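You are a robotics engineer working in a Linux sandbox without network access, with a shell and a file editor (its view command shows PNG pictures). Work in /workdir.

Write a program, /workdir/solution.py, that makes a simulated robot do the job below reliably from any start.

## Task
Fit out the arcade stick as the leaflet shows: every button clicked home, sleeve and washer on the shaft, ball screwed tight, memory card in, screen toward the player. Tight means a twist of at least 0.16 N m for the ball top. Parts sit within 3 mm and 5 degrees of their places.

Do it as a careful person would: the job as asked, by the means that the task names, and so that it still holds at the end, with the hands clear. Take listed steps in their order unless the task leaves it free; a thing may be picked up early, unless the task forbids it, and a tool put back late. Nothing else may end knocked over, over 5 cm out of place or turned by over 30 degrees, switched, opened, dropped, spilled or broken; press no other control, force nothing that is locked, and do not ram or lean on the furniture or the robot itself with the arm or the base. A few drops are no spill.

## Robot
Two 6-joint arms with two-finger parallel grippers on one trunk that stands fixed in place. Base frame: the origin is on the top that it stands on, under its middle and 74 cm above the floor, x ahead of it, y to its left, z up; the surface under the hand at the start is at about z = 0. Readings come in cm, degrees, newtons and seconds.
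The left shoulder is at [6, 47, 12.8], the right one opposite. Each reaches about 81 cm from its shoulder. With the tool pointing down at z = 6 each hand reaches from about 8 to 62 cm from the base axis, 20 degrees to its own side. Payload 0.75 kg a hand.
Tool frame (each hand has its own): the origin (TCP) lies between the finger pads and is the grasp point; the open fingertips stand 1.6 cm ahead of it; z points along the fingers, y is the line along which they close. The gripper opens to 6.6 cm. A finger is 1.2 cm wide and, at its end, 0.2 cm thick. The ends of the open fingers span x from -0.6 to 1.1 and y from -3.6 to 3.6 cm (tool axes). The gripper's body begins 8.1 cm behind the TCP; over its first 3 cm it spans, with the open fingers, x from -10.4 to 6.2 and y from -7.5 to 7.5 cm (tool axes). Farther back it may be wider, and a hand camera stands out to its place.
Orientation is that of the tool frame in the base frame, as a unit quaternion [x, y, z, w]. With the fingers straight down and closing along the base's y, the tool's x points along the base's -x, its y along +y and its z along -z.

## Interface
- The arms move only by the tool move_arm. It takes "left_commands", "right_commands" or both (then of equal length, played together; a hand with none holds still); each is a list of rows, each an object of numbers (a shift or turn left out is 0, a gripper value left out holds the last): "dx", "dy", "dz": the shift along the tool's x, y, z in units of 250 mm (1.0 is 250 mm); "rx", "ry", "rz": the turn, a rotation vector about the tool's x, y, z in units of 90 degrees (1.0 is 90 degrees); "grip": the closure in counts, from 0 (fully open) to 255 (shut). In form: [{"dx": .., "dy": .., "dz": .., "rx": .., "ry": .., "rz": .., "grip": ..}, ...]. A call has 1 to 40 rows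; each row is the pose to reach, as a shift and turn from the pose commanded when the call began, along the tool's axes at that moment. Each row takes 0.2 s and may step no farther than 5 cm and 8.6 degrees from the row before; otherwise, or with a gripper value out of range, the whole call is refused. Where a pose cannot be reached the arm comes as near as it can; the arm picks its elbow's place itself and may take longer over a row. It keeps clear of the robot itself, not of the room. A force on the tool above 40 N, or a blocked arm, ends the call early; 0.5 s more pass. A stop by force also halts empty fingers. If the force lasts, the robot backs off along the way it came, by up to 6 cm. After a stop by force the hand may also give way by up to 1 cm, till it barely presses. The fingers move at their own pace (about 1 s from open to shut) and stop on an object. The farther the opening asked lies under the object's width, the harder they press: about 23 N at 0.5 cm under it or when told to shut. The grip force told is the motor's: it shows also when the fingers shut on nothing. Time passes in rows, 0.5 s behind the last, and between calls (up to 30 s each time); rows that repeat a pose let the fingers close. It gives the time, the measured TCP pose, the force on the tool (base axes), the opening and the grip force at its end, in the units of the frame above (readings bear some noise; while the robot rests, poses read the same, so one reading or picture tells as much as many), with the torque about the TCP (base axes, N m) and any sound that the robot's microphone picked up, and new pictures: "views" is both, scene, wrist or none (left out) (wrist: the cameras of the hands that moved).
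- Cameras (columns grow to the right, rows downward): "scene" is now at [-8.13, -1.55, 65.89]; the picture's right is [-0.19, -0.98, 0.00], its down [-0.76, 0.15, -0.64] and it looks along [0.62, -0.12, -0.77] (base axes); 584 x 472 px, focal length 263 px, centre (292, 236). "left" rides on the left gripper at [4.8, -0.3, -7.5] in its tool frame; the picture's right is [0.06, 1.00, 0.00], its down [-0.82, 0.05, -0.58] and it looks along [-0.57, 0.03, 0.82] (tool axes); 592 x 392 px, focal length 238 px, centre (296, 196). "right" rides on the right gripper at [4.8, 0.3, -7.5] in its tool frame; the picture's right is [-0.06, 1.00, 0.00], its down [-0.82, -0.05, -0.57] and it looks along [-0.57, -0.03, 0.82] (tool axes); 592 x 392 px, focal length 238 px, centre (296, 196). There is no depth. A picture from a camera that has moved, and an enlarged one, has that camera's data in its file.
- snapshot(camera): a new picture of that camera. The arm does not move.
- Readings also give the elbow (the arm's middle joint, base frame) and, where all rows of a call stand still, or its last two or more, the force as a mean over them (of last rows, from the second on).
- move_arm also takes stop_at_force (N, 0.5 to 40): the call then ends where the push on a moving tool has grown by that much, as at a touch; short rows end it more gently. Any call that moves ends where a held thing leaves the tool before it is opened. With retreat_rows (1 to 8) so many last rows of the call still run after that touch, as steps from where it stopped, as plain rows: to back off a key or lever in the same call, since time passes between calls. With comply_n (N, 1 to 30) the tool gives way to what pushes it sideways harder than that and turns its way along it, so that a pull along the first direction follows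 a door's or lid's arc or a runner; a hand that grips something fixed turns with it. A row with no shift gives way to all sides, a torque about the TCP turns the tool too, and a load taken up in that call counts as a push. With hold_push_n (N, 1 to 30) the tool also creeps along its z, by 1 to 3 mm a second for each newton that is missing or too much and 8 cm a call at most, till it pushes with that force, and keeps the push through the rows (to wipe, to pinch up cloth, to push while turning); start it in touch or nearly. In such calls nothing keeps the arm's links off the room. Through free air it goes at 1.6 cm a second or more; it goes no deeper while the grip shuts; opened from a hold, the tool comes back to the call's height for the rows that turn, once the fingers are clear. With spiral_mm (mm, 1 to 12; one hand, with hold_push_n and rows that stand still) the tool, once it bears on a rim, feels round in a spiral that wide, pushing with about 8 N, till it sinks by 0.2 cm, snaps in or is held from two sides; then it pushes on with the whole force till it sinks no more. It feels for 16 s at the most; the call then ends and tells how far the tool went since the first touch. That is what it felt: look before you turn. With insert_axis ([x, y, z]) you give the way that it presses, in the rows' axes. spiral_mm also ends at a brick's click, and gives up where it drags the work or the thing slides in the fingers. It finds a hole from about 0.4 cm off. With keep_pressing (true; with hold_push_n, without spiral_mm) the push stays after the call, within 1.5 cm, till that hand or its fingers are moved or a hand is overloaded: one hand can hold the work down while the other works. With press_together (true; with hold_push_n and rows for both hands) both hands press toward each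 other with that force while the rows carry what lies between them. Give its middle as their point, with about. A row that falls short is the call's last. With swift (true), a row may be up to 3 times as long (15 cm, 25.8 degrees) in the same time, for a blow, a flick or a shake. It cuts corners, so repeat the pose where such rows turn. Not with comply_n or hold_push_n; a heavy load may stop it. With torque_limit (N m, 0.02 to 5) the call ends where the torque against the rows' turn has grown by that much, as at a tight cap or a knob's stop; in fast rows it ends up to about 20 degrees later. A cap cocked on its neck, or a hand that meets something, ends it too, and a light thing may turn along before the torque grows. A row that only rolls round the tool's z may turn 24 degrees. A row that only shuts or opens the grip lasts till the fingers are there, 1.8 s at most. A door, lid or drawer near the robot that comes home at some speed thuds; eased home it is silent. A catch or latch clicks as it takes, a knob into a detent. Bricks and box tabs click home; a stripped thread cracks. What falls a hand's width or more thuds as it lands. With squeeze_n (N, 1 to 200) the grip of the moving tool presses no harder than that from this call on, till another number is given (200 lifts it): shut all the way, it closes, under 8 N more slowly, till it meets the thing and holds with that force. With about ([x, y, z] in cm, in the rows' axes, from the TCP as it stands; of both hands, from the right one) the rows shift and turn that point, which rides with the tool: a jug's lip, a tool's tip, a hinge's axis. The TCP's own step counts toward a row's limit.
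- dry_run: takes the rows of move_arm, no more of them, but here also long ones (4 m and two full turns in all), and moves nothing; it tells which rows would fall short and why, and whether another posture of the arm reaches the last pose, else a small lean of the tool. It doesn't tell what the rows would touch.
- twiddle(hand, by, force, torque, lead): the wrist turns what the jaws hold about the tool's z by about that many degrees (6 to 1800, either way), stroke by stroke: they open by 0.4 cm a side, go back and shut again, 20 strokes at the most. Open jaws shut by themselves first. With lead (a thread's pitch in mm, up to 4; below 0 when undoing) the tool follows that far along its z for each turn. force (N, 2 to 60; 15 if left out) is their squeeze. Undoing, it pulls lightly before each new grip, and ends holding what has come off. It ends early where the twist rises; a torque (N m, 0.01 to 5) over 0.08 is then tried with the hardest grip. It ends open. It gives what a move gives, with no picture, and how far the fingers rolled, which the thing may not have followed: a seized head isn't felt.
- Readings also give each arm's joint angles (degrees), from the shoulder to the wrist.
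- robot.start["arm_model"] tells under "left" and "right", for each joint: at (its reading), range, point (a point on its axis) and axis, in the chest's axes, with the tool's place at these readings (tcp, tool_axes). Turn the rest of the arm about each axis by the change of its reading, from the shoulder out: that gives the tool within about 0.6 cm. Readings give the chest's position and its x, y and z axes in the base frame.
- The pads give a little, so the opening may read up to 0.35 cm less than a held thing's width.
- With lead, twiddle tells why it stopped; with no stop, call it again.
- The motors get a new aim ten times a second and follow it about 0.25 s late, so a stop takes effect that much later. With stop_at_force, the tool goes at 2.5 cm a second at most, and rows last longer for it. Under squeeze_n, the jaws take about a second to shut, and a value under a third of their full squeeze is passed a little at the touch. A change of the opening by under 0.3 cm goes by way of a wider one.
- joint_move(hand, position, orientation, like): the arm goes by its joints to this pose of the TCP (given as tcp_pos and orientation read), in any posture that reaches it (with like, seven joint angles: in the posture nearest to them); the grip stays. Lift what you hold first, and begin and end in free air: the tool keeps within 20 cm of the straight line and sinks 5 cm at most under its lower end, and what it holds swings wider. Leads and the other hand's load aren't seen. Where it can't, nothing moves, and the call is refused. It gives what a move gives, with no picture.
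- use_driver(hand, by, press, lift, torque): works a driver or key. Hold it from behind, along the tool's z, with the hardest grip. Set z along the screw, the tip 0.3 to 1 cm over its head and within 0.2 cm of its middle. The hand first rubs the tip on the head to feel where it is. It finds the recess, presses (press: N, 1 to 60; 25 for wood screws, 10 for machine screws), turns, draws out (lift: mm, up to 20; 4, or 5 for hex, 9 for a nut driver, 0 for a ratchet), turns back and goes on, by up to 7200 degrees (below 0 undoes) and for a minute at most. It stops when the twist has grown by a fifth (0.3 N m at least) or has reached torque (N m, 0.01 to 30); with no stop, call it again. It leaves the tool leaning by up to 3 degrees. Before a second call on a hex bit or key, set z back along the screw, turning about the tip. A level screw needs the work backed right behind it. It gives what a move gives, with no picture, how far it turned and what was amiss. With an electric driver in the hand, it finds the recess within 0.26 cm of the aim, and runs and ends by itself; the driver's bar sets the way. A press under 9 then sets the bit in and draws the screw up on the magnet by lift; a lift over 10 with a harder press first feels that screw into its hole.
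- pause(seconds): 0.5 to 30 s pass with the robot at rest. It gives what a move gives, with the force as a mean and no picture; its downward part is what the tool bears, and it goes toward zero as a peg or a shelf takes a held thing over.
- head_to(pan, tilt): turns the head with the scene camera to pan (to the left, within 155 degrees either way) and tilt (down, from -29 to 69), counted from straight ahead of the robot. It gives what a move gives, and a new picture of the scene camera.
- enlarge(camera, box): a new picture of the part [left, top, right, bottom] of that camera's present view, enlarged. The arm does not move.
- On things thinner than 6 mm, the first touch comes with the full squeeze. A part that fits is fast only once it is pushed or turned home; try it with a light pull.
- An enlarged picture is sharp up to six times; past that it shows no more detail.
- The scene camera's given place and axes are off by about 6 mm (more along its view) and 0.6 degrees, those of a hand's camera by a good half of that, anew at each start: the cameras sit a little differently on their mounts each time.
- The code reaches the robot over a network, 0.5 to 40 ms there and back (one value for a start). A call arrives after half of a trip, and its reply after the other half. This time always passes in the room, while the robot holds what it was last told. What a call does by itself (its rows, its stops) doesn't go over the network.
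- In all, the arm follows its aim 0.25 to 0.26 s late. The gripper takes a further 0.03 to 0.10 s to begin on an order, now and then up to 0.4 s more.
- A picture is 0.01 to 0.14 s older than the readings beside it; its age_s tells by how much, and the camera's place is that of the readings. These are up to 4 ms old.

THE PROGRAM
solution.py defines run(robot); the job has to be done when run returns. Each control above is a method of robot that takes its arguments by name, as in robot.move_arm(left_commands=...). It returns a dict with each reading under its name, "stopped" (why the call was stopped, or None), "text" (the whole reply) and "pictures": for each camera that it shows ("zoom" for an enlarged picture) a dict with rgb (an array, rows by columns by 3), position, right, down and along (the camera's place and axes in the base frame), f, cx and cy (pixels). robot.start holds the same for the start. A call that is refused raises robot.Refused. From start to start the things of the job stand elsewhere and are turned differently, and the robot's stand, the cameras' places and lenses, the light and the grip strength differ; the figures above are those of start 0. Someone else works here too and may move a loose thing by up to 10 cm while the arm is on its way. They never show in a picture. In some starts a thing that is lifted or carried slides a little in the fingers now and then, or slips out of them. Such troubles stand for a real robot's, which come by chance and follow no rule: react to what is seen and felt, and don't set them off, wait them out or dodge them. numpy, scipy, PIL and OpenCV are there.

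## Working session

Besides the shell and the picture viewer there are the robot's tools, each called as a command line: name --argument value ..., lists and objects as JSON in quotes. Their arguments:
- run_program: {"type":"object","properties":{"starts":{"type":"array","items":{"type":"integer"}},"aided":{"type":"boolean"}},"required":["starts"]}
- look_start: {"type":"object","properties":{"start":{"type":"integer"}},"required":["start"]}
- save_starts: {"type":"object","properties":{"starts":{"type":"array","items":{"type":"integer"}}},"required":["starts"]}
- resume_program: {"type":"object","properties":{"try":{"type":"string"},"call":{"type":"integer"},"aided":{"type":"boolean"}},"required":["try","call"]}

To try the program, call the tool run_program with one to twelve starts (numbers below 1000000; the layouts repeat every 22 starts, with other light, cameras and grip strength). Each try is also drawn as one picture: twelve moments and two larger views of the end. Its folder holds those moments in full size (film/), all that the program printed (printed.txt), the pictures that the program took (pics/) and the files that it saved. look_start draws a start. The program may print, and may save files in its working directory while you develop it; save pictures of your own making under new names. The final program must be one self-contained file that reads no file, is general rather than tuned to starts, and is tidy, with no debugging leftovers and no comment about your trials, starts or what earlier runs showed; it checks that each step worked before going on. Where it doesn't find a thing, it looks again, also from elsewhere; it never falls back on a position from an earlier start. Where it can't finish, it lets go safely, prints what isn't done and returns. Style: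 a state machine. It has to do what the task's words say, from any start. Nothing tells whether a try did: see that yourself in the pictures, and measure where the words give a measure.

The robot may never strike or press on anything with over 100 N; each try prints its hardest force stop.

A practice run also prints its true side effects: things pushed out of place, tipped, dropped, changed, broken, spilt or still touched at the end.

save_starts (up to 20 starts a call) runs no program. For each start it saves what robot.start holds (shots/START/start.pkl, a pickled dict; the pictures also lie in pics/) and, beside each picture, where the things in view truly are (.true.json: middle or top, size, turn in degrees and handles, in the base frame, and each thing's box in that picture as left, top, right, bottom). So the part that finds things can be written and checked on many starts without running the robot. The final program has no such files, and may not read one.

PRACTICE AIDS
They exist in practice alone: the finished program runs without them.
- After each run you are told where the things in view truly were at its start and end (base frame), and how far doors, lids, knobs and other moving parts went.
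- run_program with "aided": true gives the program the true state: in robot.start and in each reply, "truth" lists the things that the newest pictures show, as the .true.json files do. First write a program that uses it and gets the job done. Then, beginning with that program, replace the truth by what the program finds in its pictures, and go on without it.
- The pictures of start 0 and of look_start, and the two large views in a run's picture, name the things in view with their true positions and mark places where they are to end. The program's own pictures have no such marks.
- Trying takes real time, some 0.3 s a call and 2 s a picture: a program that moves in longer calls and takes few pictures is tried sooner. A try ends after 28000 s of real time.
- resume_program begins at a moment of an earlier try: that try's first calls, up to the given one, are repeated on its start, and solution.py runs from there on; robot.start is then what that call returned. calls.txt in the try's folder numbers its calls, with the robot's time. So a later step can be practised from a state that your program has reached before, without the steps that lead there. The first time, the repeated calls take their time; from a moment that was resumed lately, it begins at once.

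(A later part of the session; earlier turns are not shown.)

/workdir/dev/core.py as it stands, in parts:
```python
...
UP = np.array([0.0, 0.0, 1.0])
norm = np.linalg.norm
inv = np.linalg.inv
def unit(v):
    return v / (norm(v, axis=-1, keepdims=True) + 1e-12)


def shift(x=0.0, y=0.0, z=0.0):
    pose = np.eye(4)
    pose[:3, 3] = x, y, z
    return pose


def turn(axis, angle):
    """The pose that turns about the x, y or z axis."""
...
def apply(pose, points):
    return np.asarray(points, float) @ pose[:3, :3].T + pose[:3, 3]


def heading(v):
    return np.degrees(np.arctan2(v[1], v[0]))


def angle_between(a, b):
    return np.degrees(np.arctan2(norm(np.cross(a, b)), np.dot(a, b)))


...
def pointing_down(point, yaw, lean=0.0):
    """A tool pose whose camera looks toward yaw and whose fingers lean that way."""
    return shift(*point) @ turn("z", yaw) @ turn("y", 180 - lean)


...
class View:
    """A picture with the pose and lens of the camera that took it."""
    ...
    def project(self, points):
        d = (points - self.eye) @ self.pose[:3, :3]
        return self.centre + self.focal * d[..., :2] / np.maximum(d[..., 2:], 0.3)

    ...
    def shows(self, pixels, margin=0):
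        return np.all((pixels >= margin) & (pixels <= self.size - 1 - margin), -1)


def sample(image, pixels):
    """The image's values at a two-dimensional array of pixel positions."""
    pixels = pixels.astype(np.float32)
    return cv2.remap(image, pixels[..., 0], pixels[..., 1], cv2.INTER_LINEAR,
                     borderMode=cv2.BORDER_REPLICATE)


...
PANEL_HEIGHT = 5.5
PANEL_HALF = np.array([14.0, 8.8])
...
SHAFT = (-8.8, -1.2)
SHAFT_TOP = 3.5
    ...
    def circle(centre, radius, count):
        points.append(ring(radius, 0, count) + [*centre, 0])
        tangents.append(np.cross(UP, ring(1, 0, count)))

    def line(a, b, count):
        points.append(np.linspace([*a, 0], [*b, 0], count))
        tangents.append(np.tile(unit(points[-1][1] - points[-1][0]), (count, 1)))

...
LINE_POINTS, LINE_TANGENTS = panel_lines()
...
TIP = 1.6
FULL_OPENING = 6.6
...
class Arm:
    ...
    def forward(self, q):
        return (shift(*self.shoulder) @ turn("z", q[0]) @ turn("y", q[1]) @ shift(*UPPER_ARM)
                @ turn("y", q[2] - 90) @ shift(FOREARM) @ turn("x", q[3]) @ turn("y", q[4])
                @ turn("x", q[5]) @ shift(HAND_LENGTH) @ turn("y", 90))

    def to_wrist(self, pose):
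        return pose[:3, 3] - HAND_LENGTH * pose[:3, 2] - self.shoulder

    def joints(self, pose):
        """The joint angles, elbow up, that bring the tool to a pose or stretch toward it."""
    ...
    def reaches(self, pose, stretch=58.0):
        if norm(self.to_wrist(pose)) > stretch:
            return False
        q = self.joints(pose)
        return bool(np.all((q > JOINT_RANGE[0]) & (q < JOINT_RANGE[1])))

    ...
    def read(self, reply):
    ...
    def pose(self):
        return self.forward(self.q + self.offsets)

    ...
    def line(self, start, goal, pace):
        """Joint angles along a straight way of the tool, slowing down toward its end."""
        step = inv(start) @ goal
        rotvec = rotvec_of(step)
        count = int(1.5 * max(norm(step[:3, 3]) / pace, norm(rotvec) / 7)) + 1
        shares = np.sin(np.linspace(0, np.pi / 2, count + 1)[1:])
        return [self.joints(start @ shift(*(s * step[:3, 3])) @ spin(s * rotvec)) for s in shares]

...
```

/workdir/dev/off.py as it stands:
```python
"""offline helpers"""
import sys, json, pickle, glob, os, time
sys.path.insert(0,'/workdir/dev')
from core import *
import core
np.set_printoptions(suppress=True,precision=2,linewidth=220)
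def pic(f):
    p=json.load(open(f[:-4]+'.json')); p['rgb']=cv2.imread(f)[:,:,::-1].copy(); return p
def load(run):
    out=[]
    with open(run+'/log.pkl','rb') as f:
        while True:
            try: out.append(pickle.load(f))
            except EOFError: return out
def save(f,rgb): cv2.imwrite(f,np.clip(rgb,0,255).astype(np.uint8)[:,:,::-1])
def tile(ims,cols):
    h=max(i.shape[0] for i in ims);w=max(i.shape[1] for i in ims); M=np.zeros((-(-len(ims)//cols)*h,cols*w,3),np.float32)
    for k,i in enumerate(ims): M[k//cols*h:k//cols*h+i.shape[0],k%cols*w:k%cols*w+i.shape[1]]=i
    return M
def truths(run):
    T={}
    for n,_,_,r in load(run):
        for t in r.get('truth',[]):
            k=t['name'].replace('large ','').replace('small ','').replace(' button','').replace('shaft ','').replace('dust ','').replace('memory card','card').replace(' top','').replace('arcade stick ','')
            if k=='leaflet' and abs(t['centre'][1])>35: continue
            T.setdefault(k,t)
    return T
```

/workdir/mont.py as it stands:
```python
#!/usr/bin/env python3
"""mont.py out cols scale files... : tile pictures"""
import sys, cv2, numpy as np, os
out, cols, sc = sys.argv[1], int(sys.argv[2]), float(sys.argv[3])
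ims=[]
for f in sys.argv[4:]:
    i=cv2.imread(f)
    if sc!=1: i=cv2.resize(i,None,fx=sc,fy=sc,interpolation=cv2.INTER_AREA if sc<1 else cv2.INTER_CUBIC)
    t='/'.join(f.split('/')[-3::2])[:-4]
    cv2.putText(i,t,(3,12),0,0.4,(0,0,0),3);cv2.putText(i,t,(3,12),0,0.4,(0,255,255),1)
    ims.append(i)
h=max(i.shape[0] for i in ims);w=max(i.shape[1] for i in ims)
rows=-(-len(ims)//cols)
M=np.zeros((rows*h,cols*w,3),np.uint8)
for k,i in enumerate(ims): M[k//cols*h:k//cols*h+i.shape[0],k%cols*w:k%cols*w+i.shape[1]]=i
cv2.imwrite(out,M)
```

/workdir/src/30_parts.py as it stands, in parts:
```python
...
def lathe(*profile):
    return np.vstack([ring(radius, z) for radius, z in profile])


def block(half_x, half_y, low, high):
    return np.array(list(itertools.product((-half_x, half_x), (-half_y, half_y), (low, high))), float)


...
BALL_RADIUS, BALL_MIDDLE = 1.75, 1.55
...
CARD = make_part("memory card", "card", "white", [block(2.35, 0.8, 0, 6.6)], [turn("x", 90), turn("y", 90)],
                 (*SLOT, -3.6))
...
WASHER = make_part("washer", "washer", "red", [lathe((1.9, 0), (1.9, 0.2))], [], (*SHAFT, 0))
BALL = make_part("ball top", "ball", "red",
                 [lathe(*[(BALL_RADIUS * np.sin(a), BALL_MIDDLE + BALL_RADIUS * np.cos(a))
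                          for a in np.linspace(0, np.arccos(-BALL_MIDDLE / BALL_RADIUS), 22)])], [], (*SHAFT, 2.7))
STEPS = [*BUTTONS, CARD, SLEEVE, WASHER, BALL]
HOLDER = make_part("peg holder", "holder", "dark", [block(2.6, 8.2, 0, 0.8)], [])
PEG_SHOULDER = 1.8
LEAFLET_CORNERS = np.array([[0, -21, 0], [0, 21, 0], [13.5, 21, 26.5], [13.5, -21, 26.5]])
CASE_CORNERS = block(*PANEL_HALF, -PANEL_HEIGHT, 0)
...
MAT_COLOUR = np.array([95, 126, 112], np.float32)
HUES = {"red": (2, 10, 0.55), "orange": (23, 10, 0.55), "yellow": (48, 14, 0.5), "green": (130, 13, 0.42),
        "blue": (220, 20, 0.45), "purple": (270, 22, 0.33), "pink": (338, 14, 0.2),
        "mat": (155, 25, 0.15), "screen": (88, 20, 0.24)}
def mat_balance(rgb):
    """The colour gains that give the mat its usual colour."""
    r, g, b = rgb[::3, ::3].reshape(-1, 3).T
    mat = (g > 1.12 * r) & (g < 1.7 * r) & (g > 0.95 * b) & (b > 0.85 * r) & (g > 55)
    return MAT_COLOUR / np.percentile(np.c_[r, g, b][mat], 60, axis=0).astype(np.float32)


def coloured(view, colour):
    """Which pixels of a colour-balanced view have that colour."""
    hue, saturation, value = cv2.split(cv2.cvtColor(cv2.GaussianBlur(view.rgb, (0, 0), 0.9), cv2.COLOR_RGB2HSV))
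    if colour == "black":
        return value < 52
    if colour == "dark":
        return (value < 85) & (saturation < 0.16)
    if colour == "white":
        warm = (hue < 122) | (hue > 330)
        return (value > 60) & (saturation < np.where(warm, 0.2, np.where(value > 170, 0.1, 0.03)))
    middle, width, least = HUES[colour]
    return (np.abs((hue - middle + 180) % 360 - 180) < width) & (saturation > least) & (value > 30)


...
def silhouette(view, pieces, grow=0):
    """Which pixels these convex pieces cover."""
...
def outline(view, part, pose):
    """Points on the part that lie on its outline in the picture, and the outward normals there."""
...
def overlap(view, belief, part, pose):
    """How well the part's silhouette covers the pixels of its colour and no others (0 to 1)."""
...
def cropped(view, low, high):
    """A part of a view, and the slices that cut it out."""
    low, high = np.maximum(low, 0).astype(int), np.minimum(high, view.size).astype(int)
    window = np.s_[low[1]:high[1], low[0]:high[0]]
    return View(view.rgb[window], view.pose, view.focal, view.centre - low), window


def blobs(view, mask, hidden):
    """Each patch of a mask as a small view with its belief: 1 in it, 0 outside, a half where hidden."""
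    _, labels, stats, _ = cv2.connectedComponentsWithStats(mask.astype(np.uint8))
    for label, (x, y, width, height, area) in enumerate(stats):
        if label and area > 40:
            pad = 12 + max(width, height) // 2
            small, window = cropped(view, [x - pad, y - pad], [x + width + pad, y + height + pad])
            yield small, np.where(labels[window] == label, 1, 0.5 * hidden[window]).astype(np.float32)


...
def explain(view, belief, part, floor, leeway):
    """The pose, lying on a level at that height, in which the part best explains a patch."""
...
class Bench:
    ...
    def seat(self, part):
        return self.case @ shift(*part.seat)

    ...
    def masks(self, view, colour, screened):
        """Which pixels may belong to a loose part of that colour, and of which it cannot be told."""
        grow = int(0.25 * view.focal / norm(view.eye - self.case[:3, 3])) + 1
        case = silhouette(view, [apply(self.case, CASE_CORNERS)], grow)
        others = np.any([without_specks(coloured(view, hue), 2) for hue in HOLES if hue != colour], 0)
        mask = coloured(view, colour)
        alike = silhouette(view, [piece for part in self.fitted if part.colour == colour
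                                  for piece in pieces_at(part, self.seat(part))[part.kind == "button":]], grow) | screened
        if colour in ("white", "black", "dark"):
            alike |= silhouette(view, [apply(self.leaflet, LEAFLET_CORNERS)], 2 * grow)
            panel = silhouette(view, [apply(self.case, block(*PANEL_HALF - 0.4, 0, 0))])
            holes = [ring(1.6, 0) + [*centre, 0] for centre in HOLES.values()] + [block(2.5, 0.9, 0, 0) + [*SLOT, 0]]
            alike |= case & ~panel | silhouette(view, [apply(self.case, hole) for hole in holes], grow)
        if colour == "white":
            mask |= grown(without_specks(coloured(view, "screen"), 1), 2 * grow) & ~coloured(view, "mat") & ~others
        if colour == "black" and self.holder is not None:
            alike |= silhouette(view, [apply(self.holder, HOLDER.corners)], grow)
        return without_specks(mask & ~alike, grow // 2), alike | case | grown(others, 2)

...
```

View /tmp/m1.png

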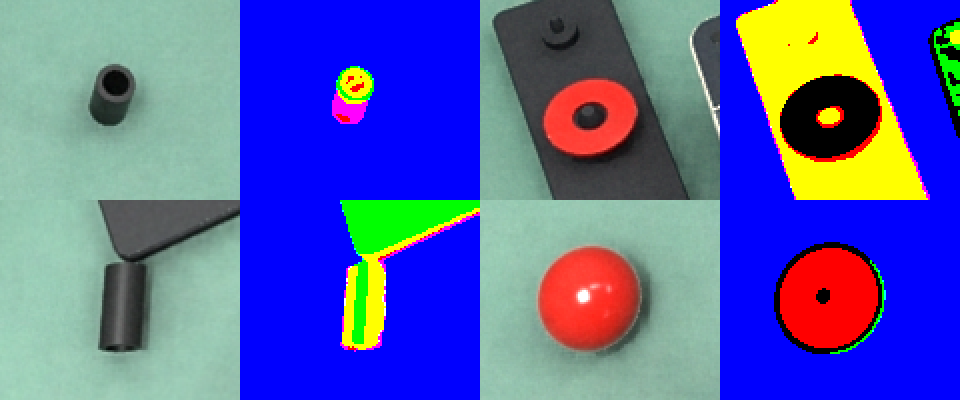

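```bash
cd /workdir && python3 - <<'E'
s=open('src/30_parts.py').read()
s=s.replace('''        return value < 52
    if colour == "dark":
        return (value < 85) & (saturation < 0.16)
''','''        return (value < 48) | (value < 85) & (saturation < 0.13)
''')
s=s.replace('"holder", "dark"','"holder", "black"').replace('("white", "black", "dark")','("white", "black")')
s=s.replace("1, 0.5 * hidden[window])","1, 0.5 * (hidden | mask)[window])")
s=s.replace('''            panel = silhouette(view, [apply(self.case, block(*PANEL_HALF - 0.4, 0, 0))])
''','''            panel = silhouette(view, [apply(self.case, np.minimum(block(*PANEL_HALF - 0.4, 0, 0), [20, 4, 0]))])
''')
open('src/30_parts.py','w').write(s)
E
./py dev/chk_survey.py | cut -c1-260 | grep -v leaf
cat > /tmp/a.py <<'E'
from off import *
S=pickle.load(open('dev/surveys.pkl','rb')); ims=[]
for s in (5,4,3,0):
    v,c,T=S[s]; v.rgb=v.rgb*mat_balance(v.rgb); p=v.project(np.array(T['ball']['centre'])).astype(int)
    w,_=cropped(v,p-[60,50],p+[60,50]); b=coloured(w,'red').astype(np.float32)
    g=explain(w,b,BALL,0,0.1); print(g.score,overlap(w,b,BALL,g.pose),g.pose[:3,3],T['ball'])
    im=cv2.resize(w.rgb,None,fx=4,fy=4); 
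    for q in w.project(outline(w,BALL,g.pose)[0]): cv2.circle(im,tuple(((q+.5)*4).astype(int)),1,(255,255,0))
    ims.append(im[50:350,90:390])
save('/tmp/m1.png',tile(ims,4))
E
./py /tmp/a.py
```

```text
    purple:1.29 white:1.32/0.64 blue:1.39 green:1.39 yellow:1.40 red:1.32/1.06 pink:1.35 orange:1.33 card:1.10/0.95 ERR0.4 yaw2 sleeve:1.28/0.63 washer:1.36/1.21 ball:1.22/1.06 ERR0.4
    purple:1.26 white:1.12/0.76 blue:1.39 green:1.41 ERR0.5 yellow:1.37 red:1.30/1.10 pink:1.37 ERR0.5 orange:1.33 card:1.07/0.76 ERR0.4 yaw3 sleeve:1.18/0.56 washer:1.31/1.04 ball:1.14/1.10
    purple:1.31 white:1.34/0.56 blue:1.39 green:1.11 yellow:1.38 red:1.31/1.10 pink:1.36 orange:1.36 card:1.19/0.76 ERR0.5 yaw-5 sleeve:1.24 ERR0.4 washer:1.33/1.17 ball:1.12/1.10 ERR0.4
    purple:1.32 white:1.33/0.53 ERR0.4 blue:1.40 green:1.38 yellow:1.40 red:1.33/1.06 pink:1.33 orange:1.33 card:1.19/0.66 yaw4 sleeve:1.24/0.62 washer:1.37/1.23 ball:1.04/1.06
    purple:1.16 white:1.30/0.85 blue:1.40 green:1.40 yellow:1.38 red:1.24/1.09 pink:1.39 orange:1.33 card:1.10/0.85 ERR0.5 yaw-1 sleeve:1.22/0.72 washer:1.32/1.01 ball:0.99/1.09 ERR0.4
    purple:1.22 white:1.32/0.53 blue:1.42 green:1.40 yellow:1.40 red:1.31/1.18 pink:1.21 orange:1.36 card:1.10/0.70 yaw-5 sleeve:1.16/0.55 washer:1.32/1.03 ball:0.96/1.18
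    purple:1.28 white:1.32/0.54 blue:1.42 green:1.34 yellow:1.37 red:1.30/1.08 pink:1.36 orange:1.33 card:1.06/0.69 yaw-6 sleeve:1.10/0.63 washer:1.31/1.09 ball:1.02/1.08
    purple:1.32 white:1.17/0.71 blue:1.35 green:1.39 yellow:1.41 red:1.32/1.10 pink:1.38 orange:1.37 card:1.15/0.90 yaw0 sleeve:1.28/0.81 washer:1.35/1.21 ball:1.20/1.10 ERR0.4
    purple:1.28 white:1.35/0.71 ERR0.6 blue:1.41 green:1.31 yellow:1.40 ERR0.4 red:1.30/1.07 ERR0.6 pink:1.37 ERR0.4 orange:1.35 ERR0.4 card:1.20/1.00 yaw-3 sleeve:1.15/0.73 washer:1.30/1.01 ball:1.15/1.07 ERR0.4
    purple:1.22 white:1.29/0.68 blue:1.38 green:1.39 yellow:1.36 red:1.22/1.16 pink:1.32 orange:1.34 ERR0.4 card:1.05/0.74 yaw3 sleeve:1.11/0.59 TILT washer:1.36/1.07 ball:1.10/1.16
    purple:1.33 white:1.30/0.73 ERR0.5 blue:1.41 green:1.39 yellow:1.40 red:1.32/1.09 pink:1.36 orange:1.37 card:1.26/0.72 ERR0.7 yaw-0 sleeve:MISSING washer:1.35/1.20 ERR0.4 ball:1.27/1.09 ERR0.4
0.9879919647662546 0.8517025089605734 [11.51  3.08 -0.07] {'name': 'ball top', 'centre': [11.2, 2.7, 1.6], 'size': [3.5, 3.5, 3.3], 'yaw': -14.0, 'tilt': 0, 'foot_top_z': [0.0, 3.3]}
1.027617251332739 0.8139700641482538 [51.69 12.43 -0.12] {'name': 'ball top', 'centre': [51.5, 12.8, 1.6], 'size': [3.5, 3.5, 3.3], 'yaw': -164.0, 'tilt': 0, 'foot_top_z': [0.0, 3.3]}
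1.039928160849751 0.8215024121295658 [42.16  3.58 -0.04] {'name': 'ball top', 'centre': [42.2, 4.4, 1.6], 'size': [3.5, 3.5, 3.3], 'yaw': 15.0, 'tilt': 0, 'foot_top_z': [0.0, 3.3]}
1.1463109069096342 0.8269817073170732 [48.57 -1.12 -0.05] {'name': 'ball top', 'centre': [47.7, -1.9, 1.6], 'size': [3.5, 3.5, 3.3], 'yaw': 18.0, 'tilt': 0, 'foot_top_z': [0.0, 3.3]}
```

View /tmp/m1.png

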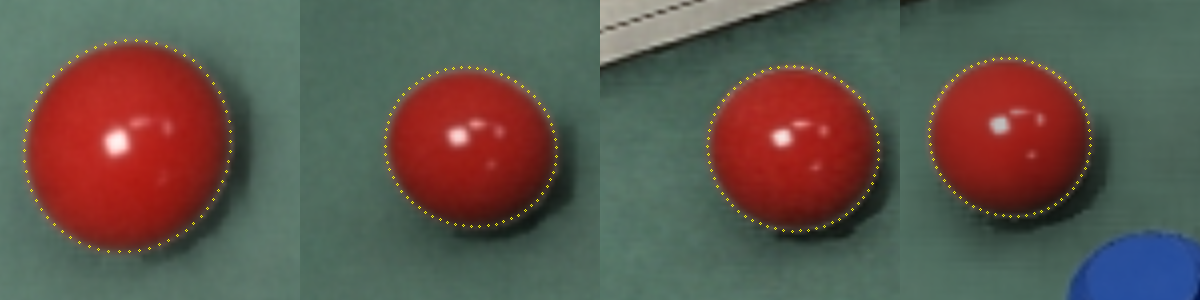

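```bash
cd /workdir && sed -i 's/"red": (2, 10, 0.55)/"red": (3, 11, 0.33)/; s/"pink": (338, 14, 0.2)/"pink": (337, 14, 0.2)/; s/"orange": (23, 10, 0.55)/"orange": (24, 10, 0.5)/' src/30_parts.py && cat > /tmp/a.py <<'E'
from off import *
import collections
D=collections.defaultdict(list)
for s in range(11):
    seen={}
    fs=glob.glob(f'shots/{s}/pics/*.true.json')+glob.glob(f'shots/{s}/*.true.json')
    L=[t for n,_,_,r in load(f'runs/007_start{s}') for t in r.get('truth',[])]
    for t in L:
        k=(t['name'],round(t['centre'][1]/40))
        seen.setdefault(k,t)
    for k,t in seen.items(): D[k[0]].append((s,t))
for n,l in D.items():
    c=np.array([t['centre'] for s,t in l]); print(n,len(l),'x',c[:,0].min(),c[:,0].max(),'y',c[:,1].min(),c[:,1].max(),l[0][1].get('size'),l[0][1].get('foot_top_z'))
E
./py /tmp/a.py; ./py dev/chk_survey.py | grep -v leaf | sed 's/.* red/red/; s/pink.*washer/washer/'
```

```text
arcade stick case 11 x 23.6 35.5 y -19.1 -12.3 [28.0, 17.6, 8.9] [0.0, 8.9]
shaft sleeve 11 x 8.6 49.4 y -18.5 15.9 [1.4, 1.4, 2.6] [0.0, 2.6]
dust washer 11 x 15.2 39.8 y -3.0 11.0 [3.8, 3.8, 0.2] [1.8, 2.0]
memory card 11 x 5.6 48.9 y -24.5 21.3 [4.7, 1.6, 6.6] [0.0, 6.6]
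large red button 11 x 13.1 50.7 y -49.2 -10.7 [3.3, 3.3, 3.0] [0.0, 3.0]
large yellow button 11 x 13.5 55.7 y -43.7 -21.7 [3.3, 3.3, 3.0] [0.0, 3.0]
large green button 11 x 13.7 48.8 y -48.4 -16.7 [3.3, 3.3, 3.0] [0.0, 3.0]
large blue button 11 x 12.7 53.7 y -48.3 -2.1 [3.3, 3.3, 3.0] [0.0, 3.0]
large white button 11 x 10.5 51.4 y -55.5 -18.2 [3.3, 3.3, 3.0] [0.0, 3.0]
large purple button 11 x 13.5 52.1 y -46.4 -11.0 [3.3, 3.3, 3.0] [0.0, 3.0]
small orange button 11 x 11.2 44.3 y -51.1 1.7 [2.7, 2.7, 3.0] [0.0, 3.0]
small pink button 11 x 2.0 47.8 y -44.2 4.7 [2.7, 2.7, 3.0] [0.0, 3.0]
ball top 11 x 11.2 51.5 y -9.2 13.8 [3.5, 3.5, 3.3] [0.0, 3.3]
red scrap tray 11 x 36.3 41.3 y 29.0 34.0 [11.0, 9.0, 2.5] [0.0, 2.5]
new fan 11 x 23.3 28.3 y 30.5 35.5 [1.2, 4.0, 4.0] [0.8, 4.8]
fan holder 11 x 23.3 28.3 y 30.5 35.5 [6.0, 7.2, 1.8] [0.0, 1.8]
memory module 3 x 25.0 25.0 y -62.6 -62.5 [13.3, 0.6, 3.2] [0.8, 4.0]
peg holder 11 x 15.2 39.8 y -3.0 11.0 [5.2, 16.4, 2.4] [0.0, 2.4]
leaflet 13 x 57.4 64.8 y -16.7 53.0 [42.0, 19.3, 26.5] [0.0, 26.5]
processor fan 1 x 35.0 35.0 y -63.5 -63.5 [5.0, 5.0, 1.5] [0.0, 1.5]
red:1.39/1.07 washer:1.26/1.02 ball:1.17/1.07 ERR0.4
red:1.38/1.10 washer:1.08/1.01 ball:1.19/1.10
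red:1.37/1.16 washer:1.25/1.04 ball:1.39/1.16
red:1.39/1.07 washer:1.25/0.97 ball:1.36/1.07
red:1.34/1.12 washer:1.16/0.98 ball:1.31/1.12 ERR0.4
red:1.39/1.21 washer:1.18/1.01 ball:1.29/1.21
red:1.40/1.09 washer:1.17/1.00 ball:1.35/1.09
red:1.39/1.11 washer:1.25/1.09 ball:1.36/1.11
red:1.39/1.12 ERR0.6 washer:1.12/0.98 ball:1.27/1.12 ERR0.5
red:1.36/1.24 washer:1.10/1.08 ball:1.25/1.24
red:1.38/1.09 washer:1.23/1.00 ERR0.4 ball:1.25/1.09 ERR0.5
```

```bash
cd /workdir && ./mont.py /tmp/m1.png 2 1 runs/007_start4/my/0003_scene.png runs/007_start4/my/0000_scene.png; ls runs/007_start4 runs/007_start4/film
```

```text
runs/007_start4:
calls.txt
film
film.png
log.pkl
my
notes.txt
pics
printed.txt
solution.py

runs/007_start4/film:
00_0s.png
01_4s.png
02_10s.png
03_15s.png
04_21s.png
05_27s.png
06_40s.png
07_46s.png
08_53s.png
09_58s.png
10_64s.png
11_67s.png
```

View /tmp/m1.png

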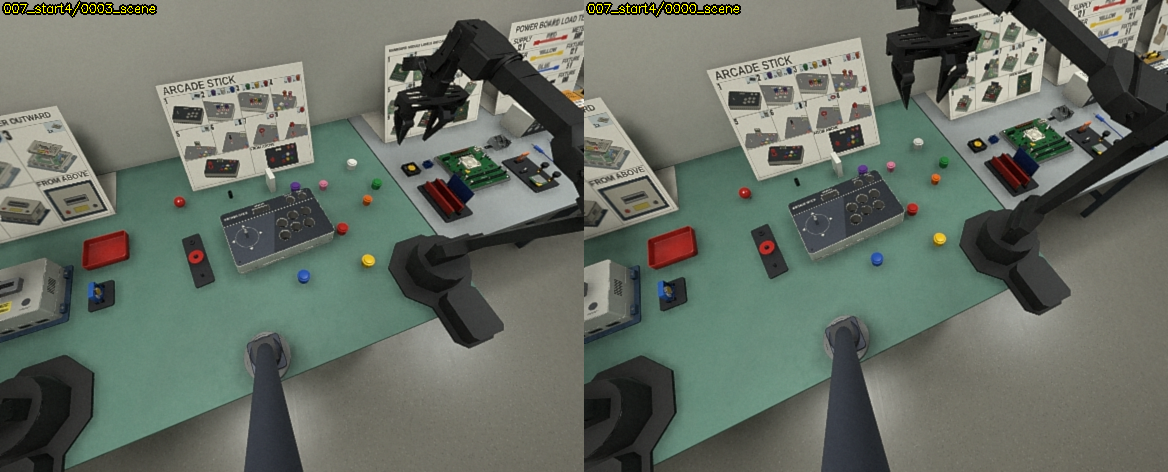

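```bash
cd /workdir && python3 - <<'E'
s=open('src/30_parts.py').read()
s=s.replace("& (saturation > least) & (value > 30)","& (saturation * np.minimum(value / 70, 1) > least)")
open('src/30_parts.py','w').write(s)
E
./py dev/chk_survey.py | grep -v leaf | sed 's/ERR0.[0-5]//g' 
cat > src/50_plan.py <<'E'
# ---------------------------------------------------------------- keeping clear of things

FIXTURES = [(block(200, 200, -10, 0), shift()),  # the bench
            (lathe((5.5, 0), (5.5, 4)), shift()), (lathe((4, 0), (4, 70)), shift()),  # the robot's trunk
            (lathe((11, 0), (11, 5)), shift(6, 47)), (lathe((11, 0), (11, 5)), shift(6, -47)),  # the arms' feet
            (lathe((7.5, 0), (7.5, 17)), shift(6, 47)), (lathe((7.5, 0), (7.5, 17)), shift(6, -47)),
            (block(30, 30, 0, 5), shift(50, 55.5)), (block(30, 30, 0, 11), shift(45, 68)),  # other people's work
            (block(40, 30, 0, 5), shift(40, -89.5))]
HAND_BODY = np.array([(x, y, z) for z in (-8.1, -11) for x in np.linspace(-10.4, 6.2, 9) for y in (-2.3, 0, 2.3)]
                     + [(x, y, z) for z in (-8.1, -11) for x in (-2.7, 0, 2.7) for y in (-7.5, -5, 5, 7.5)]
                     + [(x, y, z) for z in (-15, -20) for x, y in ((-8, 0), (4, 0), (0, 4), (0, -4))])


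def hand_points(opening):
    """Points on the fingers and on the gripper's body (tool frame)."""
    fingers = [(x, s * (opening / 2 + thickness), TIP - back)
               for back in (0, 0.7, 1.5, 2.5, 4, 6, 8) for s in (-1, 1)
               for x in (max(-0.5 - 0.36 * back, -2.7), 0, min(0.65 + 0.25 * back, 2.7))
               for thickness in (0, min(0.2 + 0.42 * back, 3))]
    return np.vstack([fingers, HAND_BODY])


def distance(piece, pose, points):
    """The distances of points from a block, or from the cylinder around a turned piece."""
    p, high = apply(inv(pose), points), piece.max(0)
    side = np.abs(p[:, :2]) - high[:2] if len(piece) == 8 else norm(p[:, :2], axis=1)[:, None] - high[0]
    beyond = np.c_[side, np.maximum(piece[:, 2].min() - p[:, 2], p[:, 2] - high[2])]
    return norm(np.maximum(beyond, 0), axis=1) + np.minimum(beyond.max(1), 0)


def clearance(solids, points):
    return min(distance(piece, pose, points).min() for piece, pose in solids)


def solids_on(bench, but=None):
    """Everything that stands on the bench, as pieces with their poses."""
    a, _, _, d = LEAFLET_CORNERS
    solids = [*FIXTURES[1:], (CASE_CORNERS, bench.case), (lathe((0.45, 0), (0.45, SHAFT_TOP)), bench.case @ shift(*SHAFT)),
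              (block(4, 22, 0, norm(d - a) + 1), bench.leaflet @ turn("y", angle_between(d - a, UP)) @ shift(3.5))]
    if bench.holder is not None:
        solids.append((HOLDER.corners, bench.holder))
        solids += [(lathe((0.6, 0), (0.6, PEG_TOP)), bench.holder @ shift(y=y)) for y in PEGS]
    placed = {**bench.loose, **{part: bench.seat(part) for part in bench.fitted}}
    return solids + [(piece, pose) for part, pose in placed.items() if part is not but for piece in part.pieces]


def hand_room(solids, pose, points):
    """The least room around these points of the tool, as it comes straight down to a pose."""
    points = apply(pose, points)
    return clearance(solids, np.vstack([points + z * UP for z in (0, 2, 4)]))


# ---------------------------------------------------------------- planning

TRAVEL_HEIGHT = 13.5
RELEASE_GAP = 0.7
PINCHES = {"button": (2.42, 0.8), "card": (5.9, 1.4), "sleeve": (1.9, 0.65), "washer": (0.1, 0.45),
           "ball": (BALL_MIDDLE, 1.0)}  # how high a part is pinched, and how far the fingertips reach past that


@dataclass
class Plan:
    """A pose for an arm's tool, with the fingers' opening there and the pose of the part."""
    cost: float
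    arm: Arm
    tool: np.ndarray
    opening: float
    pose: np.ndarray

    @property
    def hold(self):
        return inv(self.tool) @ self.pose


def cheapest(plans):
    return min(plans, key=lambda plan: plan.cost, default=None)


def width_in(part, hold):
    return np.ptp(apply(hold, part.corners)[:, 1])


def posture_cost(arm, tool):
    """How awkward a tool pose is for an arm; infinite where it cannot come straight down to it."""
    if not (arm.reaches(tool) and arm.reaches(shift(z=4) @ tool, 59) and apply(tool, HAND_BODY)[:, 2].min() > 1):
        return np.inf
    q = arm.joints(tool)
    return (angle_between(tool[:3, 2], -UP) / 15 + abs(q[3]) / 40 + (q[5] / 130) ** 2
            + max(0, norm(arm.to_wrist(tool)) - 55) / 3)


def room_cost(room):
    return np.inf if room < 0.1 else 5 * max(0, 1.1 - room) ** 2


def pinch(part, pose, yaw, lean):
    """The tool pose that pinches a part, with the fingertips kept off what it lies on."""
    height, past = PINCHES[part.kind]
    tool = pointing_down(apply(pose, [0, 0, height]), yaw, lean) @ shift(z=past - TIP)
    floor = apply(pose, part.corners)[:, 2].min() - (0.8 if part is WASHER and 1.2 < pose[2, 3] < 3 else 0)
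    tips = apply(tool, [(-0.5, 0, TIP), (0.65, 0, TIP)])[:, 2].min()
    return shift(z=max(0, floor + (0 if part is WASHER else 0.15) - tips)) @ tool


def grasps(bench, arm, part):
    """The ways in which an arm can take a loose part."""
    pose, solids = bench.loose[part], solids_on(bench, part)
    if part is BALL or part is not CARD and abs(pose[2, 2]) > 0.9:
        yaws = range(0, 360, 15)
    elif abs(pose[2, 2]) > 0.9:
        yaws = heading(pose[:, 0]) + np.arange(0, 360, 90)
    else:
        yaws = heading(pose[:, 2]) + np.arange(0, 360, 180)
    for yaw, lean in itertools.product(yaws, (0, 10, -10, 20, -20, 35, -35, 48)):
        tool = pinch(part, pose, yaw, lean)
        cost = posture_cost(arm, tool)
        for gap in (0.8, 0.4) if cost < np.inf else ():
            opening = min(FULL_OPENING, width_in(part, inv(tool) @ pose) + 2 * gap)
            total = cost + room_cost(hand_room(solids, tool, hand_points(opening))) + 3 * (0.8 - gap)
            if total < np.inf:
                yield Plan(total, arm, tool, opening, pose)


def fittings(bench, arm, part, hold):
    """The ways in which an arm can bring a part, held like this, over its seat."""
    solids, opening = solids_on(bench, part), width_in(part, hold) + RELEASE_GAP
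    for yaw in [0] if part is CARD else range(0, 360, 15):
        pose = bench.seat(part) @ turn("z", yaw)
        tool = pose @ inv(hold)
        tool[2, 3] += max(0, PANEL_HEIGHT + 0.75 - apply(tool, hand_points(opening))[:, 2].min())
        cost = posture_cost(arm, tool)
        if cost < np.inf and (room := hand_room(solids, tool, hand_points(opening))) > 0.1:
            view = View(np.empty((390, 590, 0)), shift(z=2) @ tool @ arm.mount, 238, np.array([295, 195]))
            seen = view.shows(view.project(apply(bench.case, LINE_POINTS))).mean()
            yield Plan(cost + room_cost(room + 0.5) + 6 * max(0, 0.6 - seen), arm, tool, opening, tool @ hold)


def within_reach(arm, pose):
    """The pose, drawn in toward the shoulder as far as need be."""
    w = arm.to_wrist(pose)
    excess = norm(w[:2]) - np.sqrt(58.5 ** 2 - w[2] ** 2)
    return shift(*(-max(0, excess) * unit(w[:2]))) @ pose


def route(bench, arm, goal, points, but):
    """Joint angles that take the tool up, over everything and down to a goal."""
    solids, start, best = solids_on(bench, but), arm.pose, (-np.inf, None)
    hang = max(-(points @ pose[2, :3]).min() for pose in (start, goal))

    def lifted(pose, height):
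        return within_reach(arm, shift(z=max(0, height - pose[2, 3])) @ pose)

    for height, tuck in itertools.product((0, TRAVEL_HEIGHT - 6, TRAVEL_HEIGHT - 3, TRAVEL_HEIGHT, TRAVEL_HEIGHT + 6), (0, 8)):
        a, b = lifted(start, height + hang), lifted(goal, height + hang)
        step = inv(a) @ b
        count = int(1.4 * max(norm(step[:3, 3]) / 4, np.abs(arm.joints(a) - arm.joints(b)).max() / 9)) + 2
        over = []
        for s in (1 - np.cos(np.linspace(0, np.pi, count + 1)[1:])) / 2:
            pose = arm.forward((1 - s) * arm.joints(a) + s * arm.joints(b))
            pose[2, 3] = (1 - s) * a[2, 3] + s * b[2, 3]
            pose[:2, 3] -= tuck * np.sin(np.pi * s) * unit(arm.to_wrist(pose)[:2])
            over.append(arm.joints(within_reach(arm, pose)))
        room = clearance(solids, np.vstack([apply(arm.forward(q), points) for q in over]))
        if room > best[0]:
            best = (room, arm.line(start, a, 2.5) + over + arm.line(b, goal, 2.5))
        if room > 1.3:
            break
    return best[1]


E
python3 - <<'E'
import json,glob
for f in glob.glob('/workdir/start0/pics/*.json')[:1]: print(open(f).read()[:600])
E
ls shots shots/* | head -20; cat > /tmp/a.py <<'E'
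from off import *
S=pickle.load(open('dev/surveys.pkl','rb')); ims=[]
for s in (0,3,6,9):
    v,c,T=S[s]; v.rgb=v.rgb*mat_balance(v.rgb); t=T['peg holder']; print(t)
    H=shift(*t['centre'][:2],0)@turn('z',t['yaw'])
    g=np.stack(np.meshgrid(np.arange(-10,10,0.04),np.arange(-4,4,0.04),[0.8]),-1)[:,:,0][...,[1,0,2]]
    ims.append(sample(v.rgb,v.project(apply(H,g)))*2)
save('/tmp/m1.png',tile(ims,2))
E
./py /tmp/a.py
```

```text
    purple:1.28 white:1.32/0.64 blue:1.39 green:1.38 yellow:1.40 red:1.39/1.07 pink:1.35 orange:1.36 card:1.10/0.95  yaw2 sleeve:1.28/0.63 washer:1.32/1.16 ball:1.24/1.07 
    purple:1.26 white:1.12/0.76 blue:1.39 green:1.41  yellow:1.37 red:1.38/1.10 pink:1.37  orange:1.37 card:1.07/0.76  yaw3 sleeve:1.18/0.56 washer:1.17/1.00 ball:1.25/1.10
    purple:1.31 white:1.34/0.56 blue:1.39 green:1.10 yellow:1.38 red:1.37/1.16 pink:1.36 orange:1.39 card:1.19/0.76  yaw-5 sleeve:1.24  washer:1.31/1.13 ball:1.39/1.16
    purple:1.31 white:1.33/0.53  blue:1.37 green:1.35 yellow:1.40 red:1.39/1.07 pink:1.33 orange:1.36 card:1.19/0.66 yaw4 sleeve:1.24/0.62 washer:1.32/1.12 ball:1.36/1.07
    purple:1.14 white:1.30/0.85 blue:1.39 green:1.38 yellow:1.38 red:1.34/1.12 pink:1.39 orange:1.34 card:1.10/0.85  yaw-1 sleeve:1.22/0.72 washer:1.24/0.98 ball:1.32/1.12 
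    purple:1.22 white:1.32/0.53 blue:1.42 green:1.40 yellow:1.38 red:1.39/1.21 pink:1.21 orange:1.37 card:1.10/0.70 yaw-5 sleeve:1.16/0.55 washer:1.24/1.01 ball:1.29/1.21
    purple:1.28 white:1.32/0.54 blue:1.38 green:1.34 yellow:1.37 red:1.40/1.09 pink:1.36 orange:1.35 card:1.06/0.69 yaw-6 sleeve:1.10/0.63 washer:1.26/1.08 ball:1.35/1.09
    purple:1.31 white:1.17/0.71 blue:1.35 green:1.38 yellow:1.40 red:1.39/1.11 pink:1.38 orange:1.40 card:1.16/0.90 yaw0 sleeve:1.28/0.81 washer:1.33/1.11 ball:1.36/1.11
    purple:1.28 white:1.35/0.71 ERR0.6 blue:1.41 green:1.31 yellow:1.40  red:1.39/1.12 ERR0.6 pink:1.36  orange:1.38  card:1.20/1.00 yaw-3 sleeve:1.15/0.73 washer:1.22/0.97 ball:1.27/1.12 
    purple:1.19 white:1.29/0.68 blue:1.37 green:1.37 yellow:1.36 red:1.36/1.24 pink:1.31 orange:1.37  card:1.05/0.74 yaw3 sleeve:1.11/0.59 TILT washer:1.22/1.06 ball:1.24/1.24
    purple:1.32 white:1.30/0.73  blue:1.41 green:1.39 yellow:1.40 red:1.38/1.09 pink:1.34 orange:1.40 card:1.26/0.72 ERR0.7 yaw-0 sleeve:MISSING washer:1.31/1.05  ball:1.25/1.09 
{"position": [34.87, 46.8, 28.0], "right": [-0.058, 0.9984, 0.0007], "down": [0.8215, 0.0473, 0.5682], "along": [0.5672, 0.0335, -0.8228], "f": 237.5, "cx": 296.0, "cy": 196.0, "age_s": 0.035}
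shots:
0
1
10
2
3
4
5
6
7
8
9

shots/0:
pics
start.pkl

shots/1:
pics
start.pkl
{'name': 'peg holder', 'centre': [25.0, -3.0, 1.2], 'size': [5.2, 16.4, 2.4], 'yaw': -89.0, 'tilt': 0, 'foot_top_z': [0.0, 2.4]}
{'name': 'peg holder', 'centre': [15.2, 7.1, 1.2], 'size': [5.2, 16.4, 2.4], 'yaw': -93.0, 'tilt': 0, 'foot_top_z': [0.0, 2.4]}
{'name': 'peg holder', 'centre': [39.8, 1.6, 1.2], 'size': [5.2, 16.4, 2.4], 'yaw': -86.0, 'tilt': 0, 'foot_top_z': [0.0, 2.4]}
{'name': 'peg holder', 'centre': [18.9, 5.4, 1.2], 'size': [5.2, 16.4, 2.4], 'yaw': -85.0, 'tilt': 0, 'foot_top_z': [0.0, 2.4]}
```

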